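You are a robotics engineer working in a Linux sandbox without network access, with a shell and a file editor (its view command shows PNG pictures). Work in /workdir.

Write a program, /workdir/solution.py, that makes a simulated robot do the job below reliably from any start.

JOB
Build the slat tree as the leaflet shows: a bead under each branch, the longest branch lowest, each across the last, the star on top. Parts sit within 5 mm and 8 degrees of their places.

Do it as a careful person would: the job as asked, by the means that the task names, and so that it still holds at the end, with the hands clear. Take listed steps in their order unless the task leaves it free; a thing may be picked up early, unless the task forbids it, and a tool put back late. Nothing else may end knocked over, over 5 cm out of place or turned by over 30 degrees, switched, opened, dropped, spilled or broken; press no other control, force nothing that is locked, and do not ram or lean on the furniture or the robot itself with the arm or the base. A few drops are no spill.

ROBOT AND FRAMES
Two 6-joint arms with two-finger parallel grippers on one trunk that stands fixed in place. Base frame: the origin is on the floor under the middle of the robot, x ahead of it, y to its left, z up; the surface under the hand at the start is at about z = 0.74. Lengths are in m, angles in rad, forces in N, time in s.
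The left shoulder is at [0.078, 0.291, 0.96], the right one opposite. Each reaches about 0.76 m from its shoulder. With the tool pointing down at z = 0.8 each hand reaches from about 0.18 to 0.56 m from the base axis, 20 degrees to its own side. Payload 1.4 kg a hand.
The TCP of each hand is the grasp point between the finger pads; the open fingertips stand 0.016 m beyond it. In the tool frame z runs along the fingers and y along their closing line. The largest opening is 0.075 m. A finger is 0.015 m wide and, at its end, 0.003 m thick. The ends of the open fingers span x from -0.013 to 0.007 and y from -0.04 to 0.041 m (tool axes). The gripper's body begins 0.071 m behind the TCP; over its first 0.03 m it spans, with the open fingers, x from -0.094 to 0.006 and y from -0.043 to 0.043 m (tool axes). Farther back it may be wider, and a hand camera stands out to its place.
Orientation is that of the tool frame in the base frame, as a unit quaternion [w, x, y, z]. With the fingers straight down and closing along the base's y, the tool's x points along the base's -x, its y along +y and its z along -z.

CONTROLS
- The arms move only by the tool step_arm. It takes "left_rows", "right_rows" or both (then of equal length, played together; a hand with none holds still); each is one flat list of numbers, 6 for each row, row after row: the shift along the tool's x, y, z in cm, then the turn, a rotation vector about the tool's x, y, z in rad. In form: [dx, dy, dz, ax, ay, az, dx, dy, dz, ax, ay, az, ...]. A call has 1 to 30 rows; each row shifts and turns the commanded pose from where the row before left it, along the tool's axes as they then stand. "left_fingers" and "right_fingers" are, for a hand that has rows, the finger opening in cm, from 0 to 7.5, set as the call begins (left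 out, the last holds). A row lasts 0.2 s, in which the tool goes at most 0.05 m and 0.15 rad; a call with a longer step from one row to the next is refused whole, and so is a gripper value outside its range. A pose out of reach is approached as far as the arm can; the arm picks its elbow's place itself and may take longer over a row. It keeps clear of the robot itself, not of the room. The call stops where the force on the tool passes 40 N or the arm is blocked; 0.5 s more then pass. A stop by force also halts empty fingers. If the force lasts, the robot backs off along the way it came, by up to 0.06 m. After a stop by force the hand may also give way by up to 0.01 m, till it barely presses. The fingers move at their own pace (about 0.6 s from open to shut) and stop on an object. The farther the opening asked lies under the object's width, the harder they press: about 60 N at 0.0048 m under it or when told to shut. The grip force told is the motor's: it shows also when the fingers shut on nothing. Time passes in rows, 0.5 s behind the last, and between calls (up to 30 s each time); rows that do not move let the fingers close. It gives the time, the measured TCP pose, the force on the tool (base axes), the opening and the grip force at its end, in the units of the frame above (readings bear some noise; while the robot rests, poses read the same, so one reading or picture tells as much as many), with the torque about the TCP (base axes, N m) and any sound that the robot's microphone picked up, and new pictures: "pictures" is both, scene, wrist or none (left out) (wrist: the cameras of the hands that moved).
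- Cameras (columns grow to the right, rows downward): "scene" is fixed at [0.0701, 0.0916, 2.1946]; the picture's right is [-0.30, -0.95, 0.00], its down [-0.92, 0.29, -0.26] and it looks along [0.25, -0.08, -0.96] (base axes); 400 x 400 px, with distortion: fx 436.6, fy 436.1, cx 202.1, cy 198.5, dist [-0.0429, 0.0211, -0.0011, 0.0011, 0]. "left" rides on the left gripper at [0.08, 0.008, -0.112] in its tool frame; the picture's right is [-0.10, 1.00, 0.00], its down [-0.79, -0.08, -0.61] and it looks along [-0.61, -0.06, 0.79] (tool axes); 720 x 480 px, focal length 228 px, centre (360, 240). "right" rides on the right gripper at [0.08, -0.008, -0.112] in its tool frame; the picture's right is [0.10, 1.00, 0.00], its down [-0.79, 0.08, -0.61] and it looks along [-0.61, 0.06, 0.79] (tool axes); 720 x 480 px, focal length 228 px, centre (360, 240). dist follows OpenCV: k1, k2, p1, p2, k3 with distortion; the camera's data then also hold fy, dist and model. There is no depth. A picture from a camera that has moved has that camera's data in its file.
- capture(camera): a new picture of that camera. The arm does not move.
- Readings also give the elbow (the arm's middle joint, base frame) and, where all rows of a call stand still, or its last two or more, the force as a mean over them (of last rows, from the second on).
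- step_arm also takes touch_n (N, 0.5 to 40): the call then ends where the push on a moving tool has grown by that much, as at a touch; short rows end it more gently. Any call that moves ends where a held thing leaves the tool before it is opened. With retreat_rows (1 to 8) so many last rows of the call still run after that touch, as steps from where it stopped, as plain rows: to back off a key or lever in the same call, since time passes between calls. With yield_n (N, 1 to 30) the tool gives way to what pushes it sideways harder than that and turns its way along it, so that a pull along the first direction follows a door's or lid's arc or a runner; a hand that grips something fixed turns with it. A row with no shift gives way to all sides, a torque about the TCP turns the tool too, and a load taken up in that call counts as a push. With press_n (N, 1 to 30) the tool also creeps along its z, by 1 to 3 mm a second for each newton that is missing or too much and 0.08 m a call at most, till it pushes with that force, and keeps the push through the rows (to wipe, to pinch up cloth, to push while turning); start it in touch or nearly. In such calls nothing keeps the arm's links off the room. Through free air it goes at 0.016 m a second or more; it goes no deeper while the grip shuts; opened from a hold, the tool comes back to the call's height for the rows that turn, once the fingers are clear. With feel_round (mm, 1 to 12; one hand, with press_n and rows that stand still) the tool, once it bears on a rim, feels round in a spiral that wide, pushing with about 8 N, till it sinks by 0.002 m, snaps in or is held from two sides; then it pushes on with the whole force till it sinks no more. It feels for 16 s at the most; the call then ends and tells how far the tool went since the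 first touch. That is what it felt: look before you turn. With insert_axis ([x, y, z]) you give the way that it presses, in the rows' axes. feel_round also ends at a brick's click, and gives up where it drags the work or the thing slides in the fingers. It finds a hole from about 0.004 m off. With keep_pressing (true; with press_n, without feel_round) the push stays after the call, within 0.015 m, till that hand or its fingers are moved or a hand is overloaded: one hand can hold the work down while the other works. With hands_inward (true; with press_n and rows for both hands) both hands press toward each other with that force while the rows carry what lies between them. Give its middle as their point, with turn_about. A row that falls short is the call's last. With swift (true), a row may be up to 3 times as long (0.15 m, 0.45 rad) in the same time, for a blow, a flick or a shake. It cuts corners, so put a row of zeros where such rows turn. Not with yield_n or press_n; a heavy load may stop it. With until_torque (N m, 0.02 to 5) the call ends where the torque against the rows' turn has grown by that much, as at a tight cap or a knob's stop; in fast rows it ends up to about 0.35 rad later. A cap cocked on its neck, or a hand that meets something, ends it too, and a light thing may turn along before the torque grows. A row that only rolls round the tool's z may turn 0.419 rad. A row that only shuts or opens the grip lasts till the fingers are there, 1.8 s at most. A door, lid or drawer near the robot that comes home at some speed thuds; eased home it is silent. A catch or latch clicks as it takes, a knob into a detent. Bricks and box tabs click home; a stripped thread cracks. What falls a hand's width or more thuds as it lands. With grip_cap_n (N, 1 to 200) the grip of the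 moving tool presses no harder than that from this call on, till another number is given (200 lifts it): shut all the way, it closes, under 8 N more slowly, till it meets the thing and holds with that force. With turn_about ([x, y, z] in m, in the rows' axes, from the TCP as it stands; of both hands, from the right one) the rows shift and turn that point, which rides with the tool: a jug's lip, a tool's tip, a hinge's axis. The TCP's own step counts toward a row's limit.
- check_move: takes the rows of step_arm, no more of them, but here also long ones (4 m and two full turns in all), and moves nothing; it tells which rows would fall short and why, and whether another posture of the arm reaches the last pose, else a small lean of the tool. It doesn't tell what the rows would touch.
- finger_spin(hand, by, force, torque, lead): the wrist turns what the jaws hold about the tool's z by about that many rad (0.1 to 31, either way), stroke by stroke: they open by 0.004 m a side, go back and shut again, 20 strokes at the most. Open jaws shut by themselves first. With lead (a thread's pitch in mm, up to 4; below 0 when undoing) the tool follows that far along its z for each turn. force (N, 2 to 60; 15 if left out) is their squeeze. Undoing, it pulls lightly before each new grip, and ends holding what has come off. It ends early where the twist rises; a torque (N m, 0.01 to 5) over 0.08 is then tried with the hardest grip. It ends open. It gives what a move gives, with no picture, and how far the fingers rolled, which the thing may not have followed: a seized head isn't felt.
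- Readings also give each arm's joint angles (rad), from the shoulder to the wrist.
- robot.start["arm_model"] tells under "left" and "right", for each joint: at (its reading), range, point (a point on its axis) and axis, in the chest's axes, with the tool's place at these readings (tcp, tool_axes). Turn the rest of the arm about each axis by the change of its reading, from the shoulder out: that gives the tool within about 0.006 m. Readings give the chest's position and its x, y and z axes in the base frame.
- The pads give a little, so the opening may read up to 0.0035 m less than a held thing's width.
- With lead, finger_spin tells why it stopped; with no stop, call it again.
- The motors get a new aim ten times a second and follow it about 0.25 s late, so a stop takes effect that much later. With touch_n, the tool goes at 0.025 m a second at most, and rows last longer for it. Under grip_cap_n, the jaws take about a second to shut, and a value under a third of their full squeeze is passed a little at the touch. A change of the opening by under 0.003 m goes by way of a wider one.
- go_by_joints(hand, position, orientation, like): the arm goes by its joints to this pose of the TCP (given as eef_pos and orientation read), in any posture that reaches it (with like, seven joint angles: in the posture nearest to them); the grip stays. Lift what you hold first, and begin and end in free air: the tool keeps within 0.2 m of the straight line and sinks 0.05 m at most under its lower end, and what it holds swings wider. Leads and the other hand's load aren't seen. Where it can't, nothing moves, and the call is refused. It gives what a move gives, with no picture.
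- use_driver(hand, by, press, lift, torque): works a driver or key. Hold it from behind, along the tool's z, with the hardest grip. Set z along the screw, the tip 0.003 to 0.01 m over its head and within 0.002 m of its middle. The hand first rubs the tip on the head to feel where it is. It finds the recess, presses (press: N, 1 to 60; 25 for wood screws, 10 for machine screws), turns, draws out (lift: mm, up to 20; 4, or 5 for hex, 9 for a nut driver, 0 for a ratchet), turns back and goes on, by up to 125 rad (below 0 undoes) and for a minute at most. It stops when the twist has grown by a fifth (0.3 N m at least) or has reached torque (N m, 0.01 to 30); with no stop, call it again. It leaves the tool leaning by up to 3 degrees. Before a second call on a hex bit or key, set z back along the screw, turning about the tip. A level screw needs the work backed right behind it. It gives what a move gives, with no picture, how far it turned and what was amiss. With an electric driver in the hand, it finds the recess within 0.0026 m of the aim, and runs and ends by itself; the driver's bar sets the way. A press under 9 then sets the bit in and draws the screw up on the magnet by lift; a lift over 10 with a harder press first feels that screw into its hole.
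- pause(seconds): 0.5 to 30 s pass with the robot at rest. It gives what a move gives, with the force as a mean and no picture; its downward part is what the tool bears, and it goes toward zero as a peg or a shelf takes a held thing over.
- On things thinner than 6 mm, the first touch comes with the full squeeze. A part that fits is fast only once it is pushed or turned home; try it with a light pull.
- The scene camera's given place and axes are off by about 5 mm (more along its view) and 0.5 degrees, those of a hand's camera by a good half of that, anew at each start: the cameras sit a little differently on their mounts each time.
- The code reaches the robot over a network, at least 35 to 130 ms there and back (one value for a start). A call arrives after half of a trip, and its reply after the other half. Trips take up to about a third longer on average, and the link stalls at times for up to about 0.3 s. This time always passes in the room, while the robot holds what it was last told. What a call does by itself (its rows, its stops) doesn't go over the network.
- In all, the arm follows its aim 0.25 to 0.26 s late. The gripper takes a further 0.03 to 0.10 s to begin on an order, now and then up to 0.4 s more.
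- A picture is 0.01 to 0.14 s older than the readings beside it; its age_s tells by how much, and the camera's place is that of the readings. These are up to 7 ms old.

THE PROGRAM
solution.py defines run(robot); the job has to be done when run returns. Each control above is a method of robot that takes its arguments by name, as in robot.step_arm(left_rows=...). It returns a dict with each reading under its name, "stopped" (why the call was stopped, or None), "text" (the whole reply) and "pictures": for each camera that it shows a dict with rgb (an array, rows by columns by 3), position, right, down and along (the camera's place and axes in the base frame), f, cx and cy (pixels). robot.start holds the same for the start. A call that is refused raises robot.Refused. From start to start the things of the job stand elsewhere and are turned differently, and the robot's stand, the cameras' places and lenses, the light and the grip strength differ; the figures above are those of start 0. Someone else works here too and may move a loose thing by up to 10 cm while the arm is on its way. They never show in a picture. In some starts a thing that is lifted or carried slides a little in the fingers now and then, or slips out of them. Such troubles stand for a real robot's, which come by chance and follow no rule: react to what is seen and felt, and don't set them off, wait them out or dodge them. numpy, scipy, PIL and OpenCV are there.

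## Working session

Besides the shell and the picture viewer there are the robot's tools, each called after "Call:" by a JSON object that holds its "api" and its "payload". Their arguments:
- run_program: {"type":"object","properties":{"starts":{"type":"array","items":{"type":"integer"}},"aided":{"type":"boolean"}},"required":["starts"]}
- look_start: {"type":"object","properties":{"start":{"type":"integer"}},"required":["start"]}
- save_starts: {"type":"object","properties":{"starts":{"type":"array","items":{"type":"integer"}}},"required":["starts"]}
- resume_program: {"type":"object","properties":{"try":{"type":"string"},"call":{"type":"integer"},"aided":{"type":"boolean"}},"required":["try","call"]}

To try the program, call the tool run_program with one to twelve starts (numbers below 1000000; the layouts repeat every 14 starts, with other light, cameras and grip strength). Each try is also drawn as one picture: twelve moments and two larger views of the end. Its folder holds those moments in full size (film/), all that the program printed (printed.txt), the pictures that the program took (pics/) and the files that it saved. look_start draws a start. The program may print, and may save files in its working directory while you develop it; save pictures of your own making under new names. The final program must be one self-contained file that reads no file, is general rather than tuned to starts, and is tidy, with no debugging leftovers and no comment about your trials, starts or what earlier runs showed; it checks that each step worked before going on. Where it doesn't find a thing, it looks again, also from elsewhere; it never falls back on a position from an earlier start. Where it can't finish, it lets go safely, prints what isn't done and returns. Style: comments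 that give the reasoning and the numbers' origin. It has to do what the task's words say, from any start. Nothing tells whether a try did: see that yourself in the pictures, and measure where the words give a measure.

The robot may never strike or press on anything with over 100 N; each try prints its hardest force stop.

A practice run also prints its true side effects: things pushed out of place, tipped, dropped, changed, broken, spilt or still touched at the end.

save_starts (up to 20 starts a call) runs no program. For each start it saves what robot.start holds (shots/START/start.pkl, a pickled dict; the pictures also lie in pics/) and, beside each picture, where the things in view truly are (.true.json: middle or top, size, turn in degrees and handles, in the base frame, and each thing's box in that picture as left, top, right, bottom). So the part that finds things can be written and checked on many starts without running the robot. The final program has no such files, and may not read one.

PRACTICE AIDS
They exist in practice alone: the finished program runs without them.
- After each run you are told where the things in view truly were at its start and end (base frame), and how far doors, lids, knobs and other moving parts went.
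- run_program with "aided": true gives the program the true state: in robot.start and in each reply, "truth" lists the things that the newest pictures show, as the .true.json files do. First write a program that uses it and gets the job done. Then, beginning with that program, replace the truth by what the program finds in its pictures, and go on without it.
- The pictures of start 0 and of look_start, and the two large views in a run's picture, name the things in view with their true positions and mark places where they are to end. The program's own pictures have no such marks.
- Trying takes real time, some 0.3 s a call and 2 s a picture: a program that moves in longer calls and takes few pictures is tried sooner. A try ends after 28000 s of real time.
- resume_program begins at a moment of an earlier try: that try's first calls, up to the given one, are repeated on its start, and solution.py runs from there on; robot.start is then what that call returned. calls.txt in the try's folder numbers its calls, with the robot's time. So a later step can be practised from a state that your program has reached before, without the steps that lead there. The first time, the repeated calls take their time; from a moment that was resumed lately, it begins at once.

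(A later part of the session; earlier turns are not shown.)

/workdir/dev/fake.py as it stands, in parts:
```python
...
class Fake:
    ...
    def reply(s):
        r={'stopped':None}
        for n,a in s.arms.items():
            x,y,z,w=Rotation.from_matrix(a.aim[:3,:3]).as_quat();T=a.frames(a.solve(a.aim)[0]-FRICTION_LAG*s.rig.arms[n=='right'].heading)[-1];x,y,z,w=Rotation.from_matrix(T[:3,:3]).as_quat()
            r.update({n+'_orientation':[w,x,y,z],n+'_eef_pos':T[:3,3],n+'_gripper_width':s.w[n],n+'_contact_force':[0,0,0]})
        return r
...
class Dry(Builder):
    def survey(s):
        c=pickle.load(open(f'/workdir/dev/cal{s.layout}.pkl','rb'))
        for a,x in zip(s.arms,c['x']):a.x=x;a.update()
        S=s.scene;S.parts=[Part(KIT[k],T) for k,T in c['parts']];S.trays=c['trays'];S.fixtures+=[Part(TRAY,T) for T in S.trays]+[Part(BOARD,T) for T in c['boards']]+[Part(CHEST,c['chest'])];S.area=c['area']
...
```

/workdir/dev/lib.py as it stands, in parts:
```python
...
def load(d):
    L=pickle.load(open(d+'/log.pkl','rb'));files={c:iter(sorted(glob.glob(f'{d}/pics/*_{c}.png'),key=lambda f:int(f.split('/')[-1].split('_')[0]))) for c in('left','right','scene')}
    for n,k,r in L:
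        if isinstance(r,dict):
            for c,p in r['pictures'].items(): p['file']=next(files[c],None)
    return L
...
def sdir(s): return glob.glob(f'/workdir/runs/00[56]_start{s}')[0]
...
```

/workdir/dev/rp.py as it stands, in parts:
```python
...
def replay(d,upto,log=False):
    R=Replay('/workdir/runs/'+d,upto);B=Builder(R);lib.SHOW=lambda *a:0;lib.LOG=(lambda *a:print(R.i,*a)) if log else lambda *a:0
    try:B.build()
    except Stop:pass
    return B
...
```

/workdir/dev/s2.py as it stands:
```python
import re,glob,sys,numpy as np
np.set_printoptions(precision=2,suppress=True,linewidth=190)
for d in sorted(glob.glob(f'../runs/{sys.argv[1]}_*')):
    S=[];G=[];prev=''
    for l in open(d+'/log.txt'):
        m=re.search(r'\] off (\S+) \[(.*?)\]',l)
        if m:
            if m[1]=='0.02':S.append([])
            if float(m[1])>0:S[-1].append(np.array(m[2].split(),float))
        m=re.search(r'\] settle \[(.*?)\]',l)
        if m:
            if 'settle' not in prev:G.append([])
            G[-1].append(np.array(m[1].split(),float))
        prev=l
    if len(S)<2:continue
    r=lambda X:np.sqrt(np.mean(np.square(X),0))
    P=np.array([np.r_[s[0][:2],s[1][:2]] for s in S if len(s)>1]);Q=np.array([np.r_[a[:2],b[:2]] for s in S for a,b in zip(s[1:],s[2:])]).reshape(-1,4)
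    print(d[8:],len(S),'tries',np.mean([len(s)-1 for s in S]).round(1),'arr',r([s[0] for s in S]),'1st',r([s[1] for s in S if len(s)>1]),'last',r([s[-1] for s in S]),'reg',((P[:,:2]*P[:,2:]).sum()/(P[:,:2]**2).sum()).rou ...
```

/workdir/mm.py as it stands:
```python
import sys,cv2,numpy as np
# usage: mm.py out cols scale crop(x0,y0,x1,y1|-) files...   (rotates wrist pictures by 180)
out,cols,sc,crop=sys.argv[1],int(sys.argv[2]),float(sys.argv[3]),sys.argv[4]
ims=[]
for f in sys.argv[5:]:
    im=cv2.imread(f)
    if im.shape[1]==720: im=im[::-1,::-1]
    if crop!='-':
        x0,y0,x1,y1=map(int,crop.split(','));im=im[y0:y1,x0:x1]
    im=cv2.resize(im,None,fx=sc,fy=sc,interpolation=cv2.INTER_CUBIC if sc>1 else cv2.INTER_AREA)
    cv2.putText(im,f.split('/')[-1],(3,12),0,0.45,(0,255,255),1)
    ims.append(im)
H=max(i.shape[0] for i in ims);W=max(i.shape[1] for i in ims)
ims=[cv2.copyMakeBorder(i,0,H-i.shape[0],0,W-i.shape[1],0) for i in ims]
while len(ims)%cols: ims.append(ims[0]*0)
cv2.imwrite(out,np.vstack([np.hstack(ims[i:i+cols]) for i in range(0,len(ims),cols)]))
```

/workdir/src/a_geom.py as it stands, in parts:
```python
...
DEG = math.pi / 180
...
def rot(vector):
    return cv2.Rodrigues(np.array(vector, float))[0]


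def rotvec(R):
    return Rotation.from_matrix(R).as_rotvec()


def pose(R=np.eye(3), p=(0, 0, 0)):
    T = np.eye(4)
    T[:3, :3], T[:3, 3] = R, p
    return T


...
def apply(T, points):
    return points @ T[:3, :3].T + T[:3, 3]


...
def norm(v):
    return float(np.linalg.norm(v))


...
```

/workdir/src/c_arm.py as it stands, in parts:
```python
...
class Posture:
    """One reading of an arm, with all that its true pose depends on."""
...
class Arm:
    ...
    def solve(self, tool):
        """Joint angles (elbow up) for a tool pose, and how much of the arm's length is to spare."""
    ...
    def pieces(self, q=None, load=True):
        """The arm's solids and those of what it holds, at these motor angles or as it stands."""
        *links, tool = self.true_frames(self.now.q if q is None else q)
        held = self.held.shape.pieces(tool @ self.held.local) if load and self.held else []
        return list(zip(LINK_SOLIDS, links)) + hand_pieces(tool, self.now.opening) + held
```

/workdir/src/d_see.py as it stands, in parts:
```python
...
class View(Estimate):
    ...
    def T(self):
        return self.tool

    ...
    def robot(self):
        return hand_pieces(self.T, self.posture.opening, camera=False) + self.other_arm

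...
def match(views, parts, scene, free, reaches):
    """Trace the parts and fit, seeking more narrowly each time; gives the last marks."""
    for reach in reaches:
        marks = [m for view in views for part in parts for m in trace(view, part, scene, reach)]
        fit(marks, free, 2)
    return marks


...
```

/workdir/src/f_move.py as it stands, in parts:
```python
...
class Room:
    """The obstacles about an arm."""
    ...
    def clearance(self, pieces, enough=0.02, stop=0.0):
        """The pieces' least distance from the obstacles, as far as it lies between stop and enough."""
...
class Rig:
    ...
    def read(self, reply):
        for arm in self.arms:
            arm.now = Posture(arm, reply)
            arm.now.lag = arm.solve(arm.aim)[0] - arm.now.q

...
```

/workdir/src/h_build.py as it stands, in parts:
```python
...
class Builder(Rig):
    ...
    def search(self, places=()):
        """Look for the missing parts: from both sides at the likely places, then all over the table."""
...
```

View /tmp/m.png

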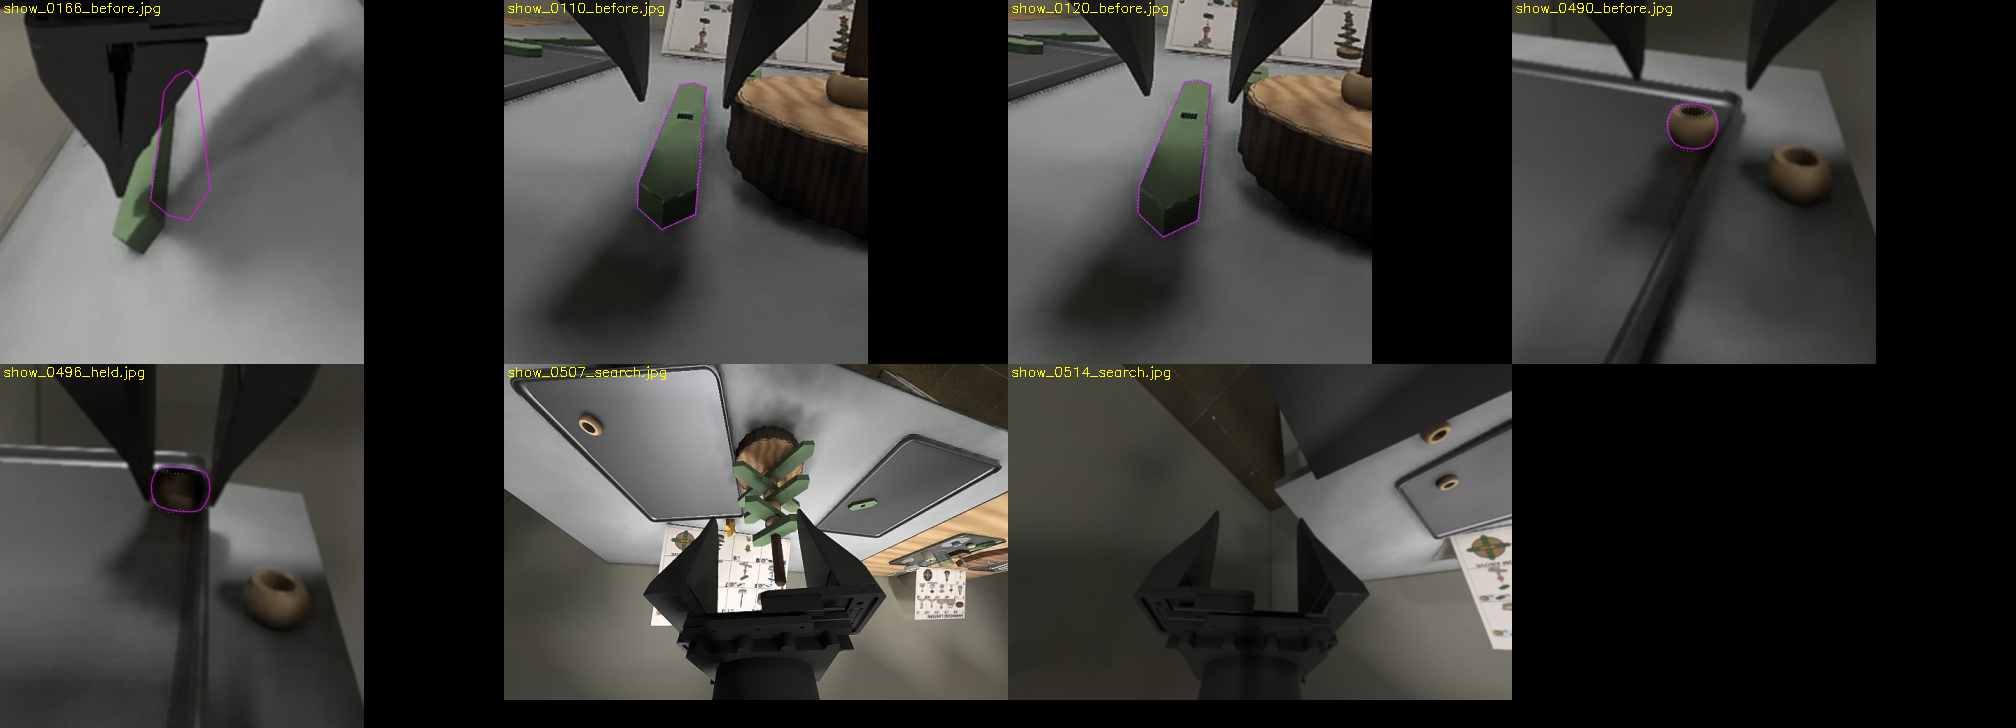

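```bash
cd /workdir/dev; cat > s3.py <<'E'
import re,glob,sys,numpy as np
for d in sorted(glob.glob(f'../runs/{sys.argv[1]}*')):
    o={'left':[],'right':[]}
    for l in open(d+'/log.txt'):
        m=re.search(r'\] (take|push) .* (left|right)',l)
        if m:a=m[2]
        m=re.match(r'\[(\d+) \S+ before \S+ (\S+)/\d+ d\[(.*?)\]',l)
        if m and float(m[2])>.3:o[a].append(m[1]+':'+','.join('%.0f'%float(x) for x in m[3].split()))
    for a in o:print(d[8:],a,' '.join(o[a]))
E
python3 s3.py 017; python3 s2.py 017; cat k8.py; python3 - <<'E'
from lib import *
L=load('../runs/017_start15')
for i in (494,495,496,499):print(L[i][2]['text'][:900],'\n')
E
```

```text
017_start15 left 94:2,-1,-0 132:-0,-1,0 186:0,0,-1 197:0,-2,-0 211:1,1,-0 292:0,-1,-0 346:-0,1,-0 431:-0,-2,-0 465:1,-2,-0 544:0,1,-0 590:-1,-2,0 621:0,1,-0
017_start15 right 27:0,2,0 51:-1,4,-0 66:4,2,2 147:3,4,0 231:2,2,1 268:1,-1,0 319:2,4,0 365:4,1,0 398:-0,0,1 444:3,4,0 490:1,1,-0 517:3,10,-2 560:1,6,0
017_start18 left 87:-3,-1,-0 111:-1,0,-1 121:1,-0,-2 140:0,-2,-0 199:-0,-0,-1 268:1,-1,-0 296:2,-1,-0 324:0,-0,-0 364:0,-0,-0 400:1,-0,-0 485:2,0,-0 513:-1,-0,-0
017_start18 right 27:1,-0,0 51:2,2,-0 69:2,-0,-0 173:0,3,-0 218:1,2,-0 241:1,-1,-0 339:-0,1,0 425:-2,-1,0 453:-0,1,-0
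017_start19 left 42:0,-4,-0 83:0,-2,1 97:1,0,0 122:0,-2,-0
017_start19 right 27:2,1,0 142:1,-0,0
017_start20 left 53:-2,-1,-0 67:-2,2,1 96:-1,1,-0 154:-0,1,-0 168:-0,0,-0 178:0,-2,0 227:0,-2,-0
017_start20 right 27:1,0,0 125:1,0,-0 204:0,-1,-0
017_start22 left 53:1,-2,-0 65:-1,-1,1 109:-0,-2,0 123:3,-2,-2 173:0,0,-0 183:0,-0,0 292:2,-1,-0 372:1,1,0 383:1,1,-1 397:1,-1,-0 422:2,-2,0 448:0,0,0 459:0,-2,0 579:-0,-2,0
017_start22 right 27:0,-0,0 152:-0,-1,-0 201:1,2,0 226:-0,2,0 246:2,1,0 268:0,0,-0 312:4,2,0 344:-0,2,-0 497:-0,1,-0 527:3,1,-0 555:1,-0,0
017_start25 left 70:-1,0,1 168:1,3,-0 269:-0,2,-0 385:1,1,-0 470:2,1,-0
017_start25 right 27:-2,-0,0 52:0,2,-0 96:0,2,0 110:2,1,0 120:1,2,0 146:0,2,0 196:-2,-1,0 223:-0,4,0 247:-1,-0,0 297:-0,2,0 321:0,2,-0 334:3,0,-2 359:-1,1,0 402:0,3,0 425:-1,0,0 439:-1,1,-0 486:-1,2,-1 502:-3,3,0 519:-3,4,0 536:-1,4,-1
017_start15 17 tries 3.6 arr [4.09 4.44 5.48] 1st [3.69 3.49 4.33] last [0.94 0.86 2.35] reg 0.62 0.24 | settle 2.8 [4.11 1.8  4.9 ] [1.29 0.74 1.02]
017_start18 16 tries 3.6 arr [1.91 2.95 2.09] 1st [2.75 1.69 2.48] last [0.83 0.83 1.23] reg 0.28 -0.07 | settle 1.9 [1.37 1.4  1.09] [0.88 0.8  0.77]
017_start19 4 tries 2.5 arr [1.42 0.75 2.96] 1st [1.95 1.78 4.87] last [0.54 0.76 3.68] reg 1.24 -0.12 | settle 2.2 [0.9  1.18 1.18] [0.56 1.05 1.84]
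017_start20 5 tries 3.8 arr [2.39 1.23 2.62] 1st [1.68 1.3  2.1 ] last [0.78 1.04 1.48] reg -0.19 0.11 | settle 1.8 [1.01 1.42 0.93] [0.86 0.59 1.09]
017_start22 18 tries 2.7 arr [3.51 2.9  2.16] 1st [1.32 1.71 1.73] last [0.84 0.64 1.48] reg 0.2 -0.11 | settle 2.1 [1.14 1.97 1.81] [0.9  0.64 0.82]
017_start25 16 tries 2.6 arr [2.69 1.71 2.54] 1st [2.56 1.73 2.7 ] last [0.56 0.84 1.9 ] reg 0.58 0.19 | settle 2.6 [1.87 2.01 1.32] [0.87 0.9  0.86]
from lib import *
L=pickle.load(open(sys.argv[1]+'/log.pkl','rb'))
st=L[0][2];arms={n:Arm(n,st) for n in('left','right')}
a0,a1=int(sys.argv[2]),int(sys.argv[3])
for i,(n,k,r) in enumerate(L):
    if n=='go_by_joints':
        w,x,y,z=k['orientation'];arms[k['hand']].aim=pose(Rotation.from_quat([x,y,z,w]).as_matrix(),k['position'])
    for a in arms.values():
        rows=np.reshape(k.get(a.name+'_rows',[]),(-1,6))
        for row in rows:
            a.aim=a.aim@pose(rot(row[3:]),row[:3]/100)
            if a0<=i<=a1 and len(sys.argv)>4:print('    ',a.aim[:3,3],a.solve(a.aim)[0],round(a.solve(a.aim)[1],3),round(a.elbow_room(a.solve(a.aim)[0]),3))
        if a0<=i<=a1 and isinstance(r,dict) and (len(rows) or k.get('hand')==a.name):
            p=Posture(a,r);print(i,n,a.name,len(rows),'t',r['t'],'aim',a.aim[:3,3],'err',(p.read-a.aim)[:3,3]*1e3,'q',p.q,'lag',(a.solve(a.aim)[0]-p.q),'F',p.force,'w',p.opening,r['stopped'],r.get('heard'))
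t: 1032.4
left_eef_pos: [0.3303, 0.0438, 0.955]
left_orientation: [0.401, 0.238, 0.878, -0.105]
left_contact_force: [2.0, -2.2, -1.0]
left_mean force: [2.02, -1.29, -0.59]
left_moment: [-0.07, -0.05, -0.07]
left_gripper_width: 0.0358
left_grip_force: 0.1
left_joint angles: [0.841, -0.138, 0.0, 2.248, 0.202, 1.812, 0.206]
left_elbow: [0.0489, 0.3121, 1.2253]
right_eef_pos: [0.3274, -0.297, 0.762]
right_orientation: [0.297, 0.605, 0.714, -0.19]
right_contact_force: [1.5, 2.2, 0.7]
right_mean force: [2.04, 1.84, 0.93]
right_moment: [0.08, 0.09, -0.16]
right_gripper_width: 0.0266
right_grip_force: 50.8
right_joint angles: [0.304, 0.384, 0.0, 2.447, 0.316, 2.292, 1.712]
right_elbow: [0.1764, -0.2643, 1.2037]
right joints allow a turn about the tool's z of: [0.175, -4.014]
chest position: [0.0, 0.0001, 0.9599]
chest axes: [[1.0, 0.0, 0.0], [0.0, 1.0, 0.0], [0.0, 0.0, 1.0]] 

t: 1034.8
left_eef_pos: [0.3303, 0.0438, 0.955]
left_orientation: [0.401, 0.238, 0.878, -0.105]
left_contact_force: [1.8, -0.9, 0.2]
left_moment: [-0.09, -0.02, -0.11]
left_gripper_width: 0.0358
left_grip_force: 0.0
left_joint angles: [0.841, -0.138, 0.0, 2.248, 0.202, 1.812, 0.206]
left_elbow: [0.0489, 0.3121, 1.2253]
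right_eef_pos: [0.3217, -0.2797, 0.7985]
right_orientation: [0.288, 0.604, 0.717, -0.193]
right_contact_force: [0.7, -1.7, -5.6]
right_moment: [-0.08, 0.12, -0.05]
right_gripper_width: 0.0267
right_grip_force: 51.1
right_joint angles: [0.368, 0.269, 0.0, 2.381, 0.567, 2.276, 1.798]
right_elbow: [0.1472, -0.2666, 1.2145]
right joints allow a turn about the tool's z of: [0.175, -4.014]
chest position: [0.0, 0.0001, 0.9599]
chest axes: [[1.0, 0.0, 0.0], [0.0, 1.0, 0.0], [0.0, 0.0, 1.0]] 

t: 1035.5
left_eef_pos: [0.3303, 0.0438, 0.955]
left_orientation: [0.401, 0.238, 0.878, -0.105]
left_contact_force: [1.8, -0.7, -0.7]
left_mean force: [1.44, -0.75, -0.49]
left_moment: [-0.02, -0.04, -0.1]
left_gripper_width: 0.0358
left_grip_force: 0.0
left_joint angles: [0.841, -0.138, 0.0, 2.248, 0.202, 1.812, 0.206]
left_elbow: [0.0489, 0.3121, 1.2253]
right_eef_pos: [0.3209, -0.2788, 0.7986]
right_orientation: [0.289, 0.605, 0.717, -0.194]
right_contact_force: [0.6, -1.7, -4.9]
right_mean force: [0.1, -1.54, -5.15]
right_moment: [-0.07, 0.08, -0.06]
right_gripper_width: 0.0267
right_grip_force: 51.1
right_joint angles: [0.372, 0.269, 0.0, 2.381, 0.572, 2.276, 1.803]
right_elbow: [0.144, -0.269, 1.2139]
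right joints allow a turn about the tool's z of: [0.175, -4.014]
chest position: [0.0, 0.0001, 0.9599]
chest axes: [[1.0, 0.0, 0.0], [0.0, 1.0, 0.0], [0.0, 0.0, 1.0]] 

t: 1046.3
left_eef_pos: [0.2254, 0.0606, 1.1266]
left_orientation: [0.42, 0.156, 0.889, -0.094]
left_contact_force: [-0.2, 0.2, -0.3]
left_moment: [0.0, 0.02, -0.01]
left_gripper_width: 0.0747
left_grip_force: 0.1
left_joint angles: [1.22, -0.319, 0.0, 1.672, 1.091, 2.178, 0.644]
left_elbow: [0.0389, 0.3596, 1.2121]
right_eef_pos: [0.3386, -0.0131, 1.0896]
right_orientation: [0.374, -0.071, 0.897, 0.225]
right_contact_force: [1.7, 0.6, -1.9]
right_moment: [0.04, -0.03, -0.07]
right_gripper_width: 0.0001
right_grip_force: 36.0
right_joint angles: [0.799, -0.127, 0.0, 1.747, 0.627, 1.712, 0.574]
right_elbow: [0.0524, -0.3095, 1.2206]
right joints allow a turn about the tool's z of: [1.396, -1.396]
chest position: [0.0, 0.0001, 0.9599]
chest axes: [[1.0, 0.0, 0.0], [0.0, 1.0, 0.0], [0.0, 0.0, 1.0]] 
```

```bash
cd /workdir/dev; cat > s4.py <<'E'
from lib import *
# mean lag per block of calls, per arm
for d in sorted(glob.glob(f'../runs/{sys.argv[1]}')):
    L=pickle.load(open(d+'/log.pkl','rb'));st=L[0][2];arms={n:Arm(n,st) for n in('left','right')};o={n:[] for n in arms}
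    for i,(n,k,r) in enumerate(L):
        if n=='go_by_joints':
            w,x,y,z=k['orientation'];arms[k['hand']].aim=pose(Rotation.from_quat([x,y,z,w]).as_matrix(),k['position'])
        for a in arms.values():
            rows=np.reshape(k.get(a.name+'_rows',[]),(-1,6))
            for row in rows:a.aim=a.aim@pose(rot(row[3:]),row[:3]/100)
            if isinstance(r,dict) and len(rows) and abs(rows).sum()>0:
                p=Posture(a,r);o[a.name].append(np.r_[i,(p.read-a.aim)[:3,3]*1e3,rotvec(p.read[:3,:3]@a.aim[:3,:3].T)*1e3,(a.solve(a.aim)[0]-p.q)*1e3])
    for n in o:
        X=np.array(o[n]);print(d[8:],n)
        for b in np.array_split(X,max(1,len(X)//25)):print('  ',int(b[0,0]),np.median(b[:,1:],0).round(0))
E
python3 s4.py 017_start15; python3 s4.py 011_start25;python3 s4.py 017_start18; python3 - <<'E'
import re
a=None;o=[]
for l in open('/workdir/runs/017_start15/log.txt'):
    m=re.search(r'\] (take|push) .* (left|right)',l)
    if m:a=m[2];new=True
    m=re.match(r'\[(\d+) .* trunk \S+ d\[(.*?)\]',l)
    if m and ' tree ' in l and new:print(a,m[1],m[2],end='; ');new=False
E
```

```text
017_start15 left
   3 [-1.  0. -1.  5.  3.  1. -1.  1. -2. -7. -7.  7.]
   112 [-1.  0. -1.  5.  1.  1. -2.  1. -1. -1. -6.  6.]
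   192 [-1. -1.  1.  9.  1. -1. -4.  6. -2. -0. -8.  4.]
   290 [ -0.  -2.  -1.   5.  -3.  -4.  -7.   0.  -3.   4. -10.  -4.]
   429 [-1. -2. -0.  7. -2. -5. -7. -4.  2. -2. -4.  4.]
   542 [  1.  -1.  -2.   8.  -3.   2.  -6.  -8.   8.  -2. -10.  -7.]
   609 [ 1. -3. -1.  2. -2. -3. -7. -9.  5.  0. -2. -4.]
017_start15 right
   3 [ 0. -0. -0. -5.  2. -5. -2. -1.  1.  0. -6. -4.]
   59 [  3.  -1.   5.  14.  -6. -15.   8.  15.  -1.  -2.   1. -13.]
   157 [  4.  -3.   7.  14.  -6. -14.  11.   9.  11. -11.  -1.  -3.]
   248 [  4.  -4.   5.  11. -10. -17.  11.  12.   1.  -0.  -3. -10.]
   324 [  5.  -2.   6.  12.  -8. -18.  13.   5.  11.  -6.  -3.  -6.]
   390 [  5.  -3.   6.  15.  -8. -21.  13.   8.   6.   3.  -4. -12.]
   447 [  3.  -2.   4.  17.  -7. -21.  13.   7.  12.  -2.  11. -14.]
   522 [  6.  -2.   6.  15.  -8. -22.  13.   7.  11.  -1.  -5. -10.]
   598 [  4.  -3.   4.  11.  -4. -24.  10.   5.  11.  -6.  -3. -16.]
011_start25 left
   3 [  6.   0.   3.  -3.  -3.  -0.  14.   5.   8. -10.  12.   7.]
   85 [  7.   2.   2.  -1.   0.   4.  14.  -8.  24. -16.  11.   2.]
   152 [  6.   2.   2.   4.   0.   2.  12.  -8.  22. -18.  10.   0.]
011_start25 right
   3 [-1. -1. -1.  0.  1. -2.  1.  1. -4. -1.  3. -2.]
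017_start18 left
   3 [ 0.  0. -1.  5. -1.  4. -0.  1.  3. -7. -7. -0.]
   108 [ 1.  0.  0.  2. -2. -2.  0. -1.  2.  3.  4.  2.]
   148 [  0.   1.  -1.   6.   4.   1.   1.  -4.   4. -12.   1.   2.]
   248 [  0.   1.   1.   0.  -1.   1.   3.   1.   5. -11.   5.   4.]
   315 [ 2.  1.  0. -2. -1. -1.  4. -3.  6. -7.  4.  5.]
   383 [ 2.  2.  1.  3. -2.  5.  7.  1.  6. -2. -1. -0.]
   486 [ 1.  2. -0. -1. -0.  0.  7. -3.  2. -6.  8.  8.]
017_start18 right
   3 [ 0. -0. -0. -0. -3. -0. -0. -2.  0.  5. -2.  1.]
   64 [-1. -0. -1. -2.  3. -2. -0. -2. -3. -0. -1. -5.]
   221 [ 0. -1. -1. -2. -1.  2. -0.  0. -2.  2.  4.  4.]
   342 [-0.  0. -1.  3. -5. -1. -0.  3. -6.  8. -1.  0.]
   458 [ -1.   0.  -1.   1.  -1.   0.  -2.   5. -11.   8.  -6.  -3.]
right 35 -0.   1.4  1.4; right 78 0.1 0.1 0.8; left 109  1.5  1.3 -0.4; right 159 -0.2  1.9  1.5; right 250  0.8  1.6 -0.2; right 277 -0.7  1.2  0.4; left 302  0.3 -0.3 -0.9; right 330 0.  1.3 0.7; right 379  2.1  0.3 -0.2; right 410  3.5  2.  -0.2; left 475 -0.6 -0.3 -0.7; right 501 -0.8  1.3  0.3; right 527 -0.2  1.4 -0.5; right 574  1.7 -0.1 -0.6; left 608  0.8  1.8 -0.6; left 631 -1.  -0.2 -0.5; right 681  0.8  1.8 -1.1; 
```

```bash
cd /workdir/dev; awk -F'[[ ]' '$2>=44 && $2<=76' ../runs/017_start18/log.txt | grep -v " tree " | cut -c1-200; python3 k8.py ../runs/017_start18 50 57; cat > s5.py <<'E'
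from lib import *
# things that moved without being near a hand
for d in sorted(glob.glob(f'../runs/{sys.argv[1]}')):
    L=pickle.load(open(d+'/log.pkl','rb'));prev={}
    for i,(n,k,r) in enumerate(L):
        if isinstance(r,dict) and r.get('truth') and int(sys.argv[2])<=i<=int(sys.argv[3]):print(i,[tuple(t['centre']) for t in r['truth'] if 'bead' in t['name'] and t['centre'][0]>.5])
E
python3 s5.py 017_start18 44 70; python3 - <<'E'
from lib import *
L=pickle.load(open('../runs/017_start18/log.pkl','rb'))
print({t['name']:t for n,k,r in L if isinstance(r,dict) for t in r.get('truth',[]) if 'tray' in t['name']})
E
```

```text
[44 18s] down 0.0 [ 1.96  0.23 -1.  ] [-6.  -2.9  7.1]
[47 22s] take bead right 42.0 1.2543
[51 22s] before bead 0.95/65 d[ 1.5  2.  -0. ] tilt 0.0/0 yaw 132.7/45 z0.748
[52 22s] settle [-1.95 -1.99 -1.27]
[53 22s] settle [ 0.45  1.06 -0.11]
[54 22s] width 0.0003 0.027
[56 22s] MISHAP the fingers missed the bead
[60 22s] sighted bead 0.8642 True [538.26 -53.15 748.07] 67.5358 [0. 0. 1.]
[60 22s] sighted bead 0.6477 False [709.65 -32.94 753.5 ] 36.3881 [0. 1. 0.]
[60 22s] search 
[60 27s] take bead right 47.0 1.2143
[63 27s] before bead 0.00/64 d[-0.7 61.9  0.1] tilt 0.0/0 yaw 67.5/172 z0.748
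[63 27s] MISHAP the bead is no longer where it was
[66 28s] sighted bead 0.8668 True [ 538.72 -112.44  747.6 ] 66.8512 [0. 0. 1.]
[66 28s] sighted bead 0.6865 False [713.91 -28.3  753.5 ] -148.3621 [0. 1. 0.]
[66 28s] search 
[66 35s] take bead right 36.0 1.2672
[69 35s] before bead 0.90/64 d[ 1.5 -0.5 -0.3] tilt 0.0/0 yaw 35.4/-21 z0.748
[70 35s] settle [-1.76  0.21 -1.6 ]
[71 35s] settle [ 1.7  -0.39 -0.26]
[72 35s] settle [-0.19 -1.11 -1.25]
[73 35s] width 0.024 0.027
[75 35s] held bead 0.86/50 d[ 0.5 -1.   0. ] tilt 2.4/0 yaw 35.3/-19 z0.784
[75 35s] in hand 1 [-0.4   0.51 -0.91] [-0.25  2.42  0.19]
[75 40s] put bead 0.8701
50 step_arm right 4 t 115.5 aim [ 0.544 -0.05   0.795] err [2.852 1.715 3.425] q [ 0.474  0.787  1.635 -0.047  1.568  0.021] lag [ 0.003  0.003  0.001  0.012  0.011 -0.006] F [-4.5 -3.4  0.2] w 0.0489 None None
51 step_arm right 1 t 116.2 aim [ 0.544 -0.05   0.795] err [2.952 1.815 3.525] q [ 0.474  0.788  1.634 -0.046  1.568  0.021] lag [ 0.003  0.003  0.002  0.012  0.01  -0.006] F [-4.3 -3.4  0.7] w 0.0489 None None
52 step_arm right 9 t 118.6 aim [ 0.563 -0.039  0.761] err [-2.373 -1.42   0.224] q [ 0.478  0.923  1.543 -0.082  1.574  0.021] lag [ 0.002  0.007 -0.008 -0.006  0.006  0.003] F [-3.4 -2.5  3.7] w 0.0489 None None
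53 step_arm right 2 t 119.6 aim [ 0.564 -0.037  0.762] err [-0.908 -0.454  0.228] q [ 0.482  0.928  1.53  -0.081  1.576  0.025] lag [-0.001  0.004 -0.008  0.005 -0.001  0.007] F [-7.1 -4.2  3.7] w 0.0489 None None
54 step_arm right 4 t 121.3 aim [ 0.564 -0.037  0.762] err [2.792 1.246 3.428] q [ 0.481  0.928  1.524 -0.092  1.577  0.027] lag [-0.     0.004 -0.003  0.016 -0.001  0.005] F [ 0.  -0.4  2.5] w 0.0003 None None
55 step_arm right 4 t 122.9 aim [ 0.564 -0.037  0.762] err [ 1.292 -0.254  1.628] q [ 0.479  0.929  1.526 -0.086  1.574  0.027] lag [ 0.002  0.003 -0.005  0.01   0.002  0.005] F [ 0.5 -0.2  2.4] w 0.0491 None None
56 step_arm right 9 t 125.3 aim [ 0.546 -0.046  0.798] err [ 1.199  0.816 -2.139] q [ 0.481  0.8    1.616 -0.031  1.575  0.028] lag [-0.002 -0.008  0.003  0.009 -0.005 -0.   ] F [ 7.7  3.4 -3. ] w 0.0491 None None
57 step_arm right 8 t 127.5 aim [ 0.552 -0.12   0.931] err [ 2.375 -0.662 -2.841] q [ 0.324  0.571  1.394  0.526  1.384 -0.437] lag [ 0.003 -0.007 -0.001  0.013 -0.002 -0.01 ] F [ 2.   1.2 -3.4] w 0.0491 None None
44 [(0.568, -0.042, 0.748)]
45 [(0.568, -0.042, 0.748)]
46 [(0.568, -0.042, 0.748)]
47 [(0.568, -0.042, 0.748)]
48 [(0.568, -0.042, 0.748)]
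49 [(0.568, -0.042, 0.748)]
50 [(0.568, -0.042, 0.748)]
51 [(0.568, -0.042, 0.748)]
52 [(0.568, -0.042, 0.748)]
53 [(0.568, -0.042, 0.748)]
54 [(0.538, -0.054, 0.748)]
55 [(0.538, -0.054, 0.748)]
56 [(0.538, -0.054, 0.748)]
57 [(0.538, -0.054, 0.748)]
58 [(0.538, -0.054, 0.748)]
59 [(0.538, -0.054, 0.748)]
60 [(0.538, -0.054, 0.748)]
61 [(0.539, -0.115, 0.748)]
62 [(0.539, -0.115, 0.748)]
63 [(0.539, -0.115, 0.748)]
64 [(0.539, -0.115, 0.748)]
65 [(0.539, -0.115, 0.748)]
66 [(0.539, -0.115, 0.748)]
67 [(0.539, -0.115, 0.748)]
68 [(0.539, -0.115, 0.748)]
69 [(0.539, -0.115, 0.748)]
70 [(0.539, -0.115, 0.748)]
{}
```

```bash
cd /workdir/dev; cat > s5.py <<'E'
from lib import *
# things that moved without being near a hand
for d in sorted(glob.glob(f'../runs/{sys.argv[1]}')):
    try:L=pickle.load(open(d+'/log.pkl','rb'))
    except Exception:continue
    prev=None;o=[]
    for i,(n,k,r) in enumerate(L):
        if not(isinstance(r,dict) and r.get('truth')):continue
        if prev and not r['pictures'] and len(prev['truth'])==len(r['truth']):
            for a,b in zip(prev['truth'],r['truth']):
                m=norm(np.subtract(a['centre'],b['centre']));ds=lambda r,a:min(norm(np.subtract(r[h+'_eef_pos'],a['centre'])) for h in('left','right'))
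                if m>.012 and ds(prev,a)>.075 and a['centre'][2]<.78:o.append(f"{i}@{r['t']:.0f}s {a['name'][5:]} {m*1e3:.0f}mm hand {ds(prev,a):.2f}->{ds(r,a):.2f}")
        prev=r
    if len(L)>60:print(d[8:],len(L),o[:5])
E
python3 s5.py '0*'; python3 - <<'E'
from lib import *
for d in glob.glob('../runs/0*'):
    try:L=pickle.load(open(d+'/log.pkl','rb'))
    except Exception:continue
    o={t['name']:t for n,k,r in L if isinstance(r,dict) for t in r.get('truth',[]) if 'tray' in t['name']}
    if o:print(d,o);break
E
```

```text
../runs/009_start13 {'tree bead tray': {'name': 'tree bead tray', 'centre': [0.444, -0.245, 0.747], 'size': [0.27, 0.31, 0.014], 'yaw': -90.0, 'tilt': 0, 'foot_top_z': [0.74, 0.754]}, 'tree branch tray': {'name': 'tree branch tray', 'centre': [0.44, 0.401, 0.747], 'size': [0.27, 0.31, 0.014], 'yaw': -90.0, 'tilt': 0, 'foot_top_z': [0.74, 0.754]}}Traceback (most recent call last):
  File "/workdir/dev/s5.py", line 7, in <module>
    for i,(n,k,r) in enumerate(L):
          ^^^^^^^
ValueError: too many values to unpack (expected 3)
```

```bash
cd /workdir/dev; python3 s5.py '009*'; python3 s5.py '01*'
```

```text
009_start13 264 ['109@196s bead tray 491mm hand 0.33->0.34', '180@308s bead tray 491mm hand 0.35->0.35', '181@314s branch tray 646mm hand 0.28->0.45', '227@401s branch tray 646mm hand 0.15->0.47']
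010_start14 784 []
010_start19 107 []
010_start22 1206 ['141@338s branch 32mm hand 0.09->0.11', '145@346s branch 267mm hand 0.09->0.30', '199@439s branch 56mm hand 0.52->0.03']
011_start16 277 ['7@9s branch tray 630mm hand 0.24->0.29', '11@16s bead tray 630mm hand 0.29->0.28', '62@153s less votive 546mm hand 0.28->0.45', '64@157s branch tray 630mm hand 0.28->0.28', '74@180s bead tray 463mm hand 0.11->0.47']
011_start19 230 ['166@355s branch 33mm hand 0.08->0.07', '210@442s branch 12mm hand 0.29->0.32', '210@442s branch 13mm hand 0.13->0.16']
011_start21 525 ['11@18s bead tray 651mm hand 0.27->0.23', '25@65s branch tray 651mm hand 0.27->0.27', '33@84s bead tray 651mm hand 0.11->0.48', '52@144s branch tray 651mm hand 0.15->0.29', '53@148s bead tray 651mm hand 0.27->0.35']
011_start24 504 []
011_start25 214 []
015_start19 65 []
017_start15 696 []
017_start18 558 ['61@139s bead 61mm hand 0.16->0.05']
017_start19 179 ['75@167s bead 63mm hand 0.22->0.06']
017_start20 264 ['206@442s bead 37mm hand 0.18->0.18', '206@442s bead 53mm hand 0.23->0.24', '206@442s bead 25mm hand 0.13->0.14', '207@444s bead 26mm hand 0.18->0.16', '207@444s bead 23mm hand 0.23->0.21']
017_start22 628 ['116@259s branch 22mm hand 0.08->0.07']
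017_start25 592 []
```

```bash
cd /workdir/dev; cat > t2.py <<'E'
from rp import *
B=replay('017_start25',115);a=B.arms[1];L=B.robot.L
for i in (110,111,115,116,118):print(i,[(t['name'][5:],t['centre'],t['yaw'],t['tilt']) for t in L[i][2]['truth'] if norm(np.subtract(t['centre'],[.33,-.1,.75]))<.13])
print(a.tool, a.errors['zero']/DEG)
for t in B.scene.things:
    R=Room([t]);c=[R.clearance([p],.03,-1) for p in a.pieces()]
    if min(c)<.02:print(t.shape.name,t.T[:3,3],np.array(c)*1e3)
E
python3 t2.py; ls ../runs/017_start25/pics | grep -i "^0*1[01][0-9]_" | head; awk -F'[[ ]' '$2>=90 && $2<=125' ../runs/017_start25/log.txt | cut -c1-150
```

```text
110 [('lice stand', [0.387, -0.18, 0.758], 63.0, 0), ('branch', [0.383, -0.087, 0.746], 15.0, 0), ('bead', [0.388, -0.18, 0.784], 5.0, 0)]
111 [('lice stand', [0.387, -0.18, 0.758], 63.0, 0), ('branch', [0.383, -0.087, 0.746], 15.0, 0), ('bead', [0.388, -0.18, 0.784], 5.0, 0)]
115 [('lice stand', [0.387, -0.18, 0.758], 63.0, 0), ('branch', [0.383, -0.087, 0.746], 15.0, 0), ('bead', [0.388, -0.18, 0.784], 5.0, 0)]
116 [('lice stand', [0.387, -0.18, 0.758], 63.0, 0), ('branch', [0.385, -0.084, 0.746], 14.0, 0), ('bead', [0.388, -0.18, 0.784], 5.0, 0)]
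118 [('lice stand', [0.387, -0.18, 0.758], 63.0, 0), ('branch', [0.384, -0.082, 0.746], 14.0, 0), ('bead', [0.388, -0.18, 0.784], 5.0, 0)]
[[-0.731 -0.252  0.634  0.349]
 [-0.208  0.967  0.145 -0.097]
 [-0.65  -0.025 -0.76   0.757]
 [ 0.     0.     0.     1.   ]] [ 0.114  0.336 -0.099  0.142  0.974 -0.185]
180 mm branch [ 0.385 -0.086  0.746] [30.    30.    30.     7.881  8.072 30.     5.431  7.438 30.    30.    30.    30.    30.   ]
stand [ 0.388 -0.179  0.759] [30.    30.    30.     2.072  2.024 14.837 30.    30.    30.    28.146 30.    30.    30.   ]
trunk [ 0.388 -0.179  0.867] [30.    30.    30.    30.    30.    19.738 30.    30.    30.    24.822 30.    30.    30.   ]
103_left.json
103_left.png
103_right.json
103_right.png
106_left.json
106_left.png
106_right.json
106_right.png
108_left.json
108_left.png
[90 28s] tree stand 0.66/332 d[1.2 0.7 0.8] tilt 0.1/0 yaw 62.9/63 z0.758 | trunk 0.92/219 d[1.5 1.5 1.1] tilt 0.2/0 yaw 62.9/-27 z0.866 | bead 0.92/1
[90 30s] take 180 mm branch right 0.0 1.7918
[96 30s] before branch 0.91/230 d[0.3 2.2 0. ] tilt 0.0/0 yaw 163.5/-16 z0.746
[97 30s] settle [-0.04 -2.11  0.16]
[98 30s] settle [-0.17 -0.34 -0.32]
[99 30s] width 0.023 0.024
[101 30s] held branch 0.94/218 d[ 0.5  1.6 -0.4] tilt 0.4/0 yaw 163.2/-17 z0.787
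[101 30s] in hand 1 [-0.37 -0.14  0.33] [-0.45 -0.11  0.15]
[101 31s] put 180 mm branch 1.0863
[103 31s] held branch 0.93/219 d[ 0.2  0.1 -1. ] tilt 0.9/1 yaw -165.2/15 z0.788
[103 31s] in hand 1 [-0.1   0.12  0.56] [-1.21 -0.22  0.06]
[106 31s] take 180 mm branch right 42.0 1.1029
[110 32s] before branch 0.93/115 d[1.9 0.7 0.1] tilt 0.0/0 yaw -165.6/15 z0.746
[111 32s] settle [-2.02 -3.46 -0.6 ]
[112 32s] settle [-2.21 -2.73 -0.54]
[113 32s] settle [-1.83 -2.92 -0.59]
[114 32s] settle [-2.13 -2.72 -0.54]
[117 32s] MISHAP stopped in row 1 (right hand): the force on the tool passed its limit at 40 N (the readings are from after the stop); the commanded p
[117 32s] take 180 mm branch right 42.0 1.1021
[120 32s] before branch 0.95/121 d[1.3 2.  0.2] tilt 0.0/0 yaw -166.4/14 z0.746
[121 32s] settle [ 1.74  1.24 -0.39]
[122 32s] settle [1.84 2.46 0.13]
[123 32s] settle [0.74 1.79 0.84]
[124 32s] settle [1.14 1.96 1.08]
```

```bash
cd /workdir/dev
cat > top.py <<'E'
from fake import *
def top(S,extra=(),hi=()):
    im=np.full((900,1400,3),255,np.uint8);px=lambda P:np.int32(np.c_[700-P[:,1]*1000,950-P[:,0]*1000])
    cv2.polylines(im,[px(S.area)],True,(200,200,200),1)
    for t in S.things:
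        for so,T in t.pieces():cv2.polylines(im,[cv2.convexHull(px(apply(T,so.corners)))],True,(0,0,255) if t in hi else (0,130,0) if t.shape.kind=='branch' else (0,0,0),1,cv2.LINE_AA)
    for so,T in extra:cv2.polylines(im,[cv2.convexHull(px(apply(T,so.corners)))],True,(255,0,0),1,cv2.LINE_AA)
    return im
def dry(s):
    R=Fake(load(sdir(s))[0][2]);B=Dry(R);R.rig=B;B.layout=s;B.search=lambda *a:0;return B
if __name__=='__main__':
    for s in range(14):
        B=dry(s);B.survey();cv2.imwrite(f'/tmp/top{s:02d}.png',top(B.scene))
E
python3 top.py; python3 ../mm.py /tmp/m.png 4 0.37 - /tmp/top*.png; python3 - <<'E'
from lib import *
for d,i in(('017_start19',75),('017_start18',61)):
    L=pickle.load(open(f'../runs/{d}/log.pkl','rb'))
    print([(a['centre'],a['yaw'],b['centre'],b['yaw']) for a,b in zip(L[i-1][2]['truth'],L[i][2]['truth']) if a['centre']!=b['centre']])
E
```

```text
[([0.606, 0.004, 0.748], 51.0, [0.543, 0.004, 0.748], 54.0)]
[([0.538, -0.054, 0.748], 168.0, [0.539, -0.115, 0.748], 172.0)]
```

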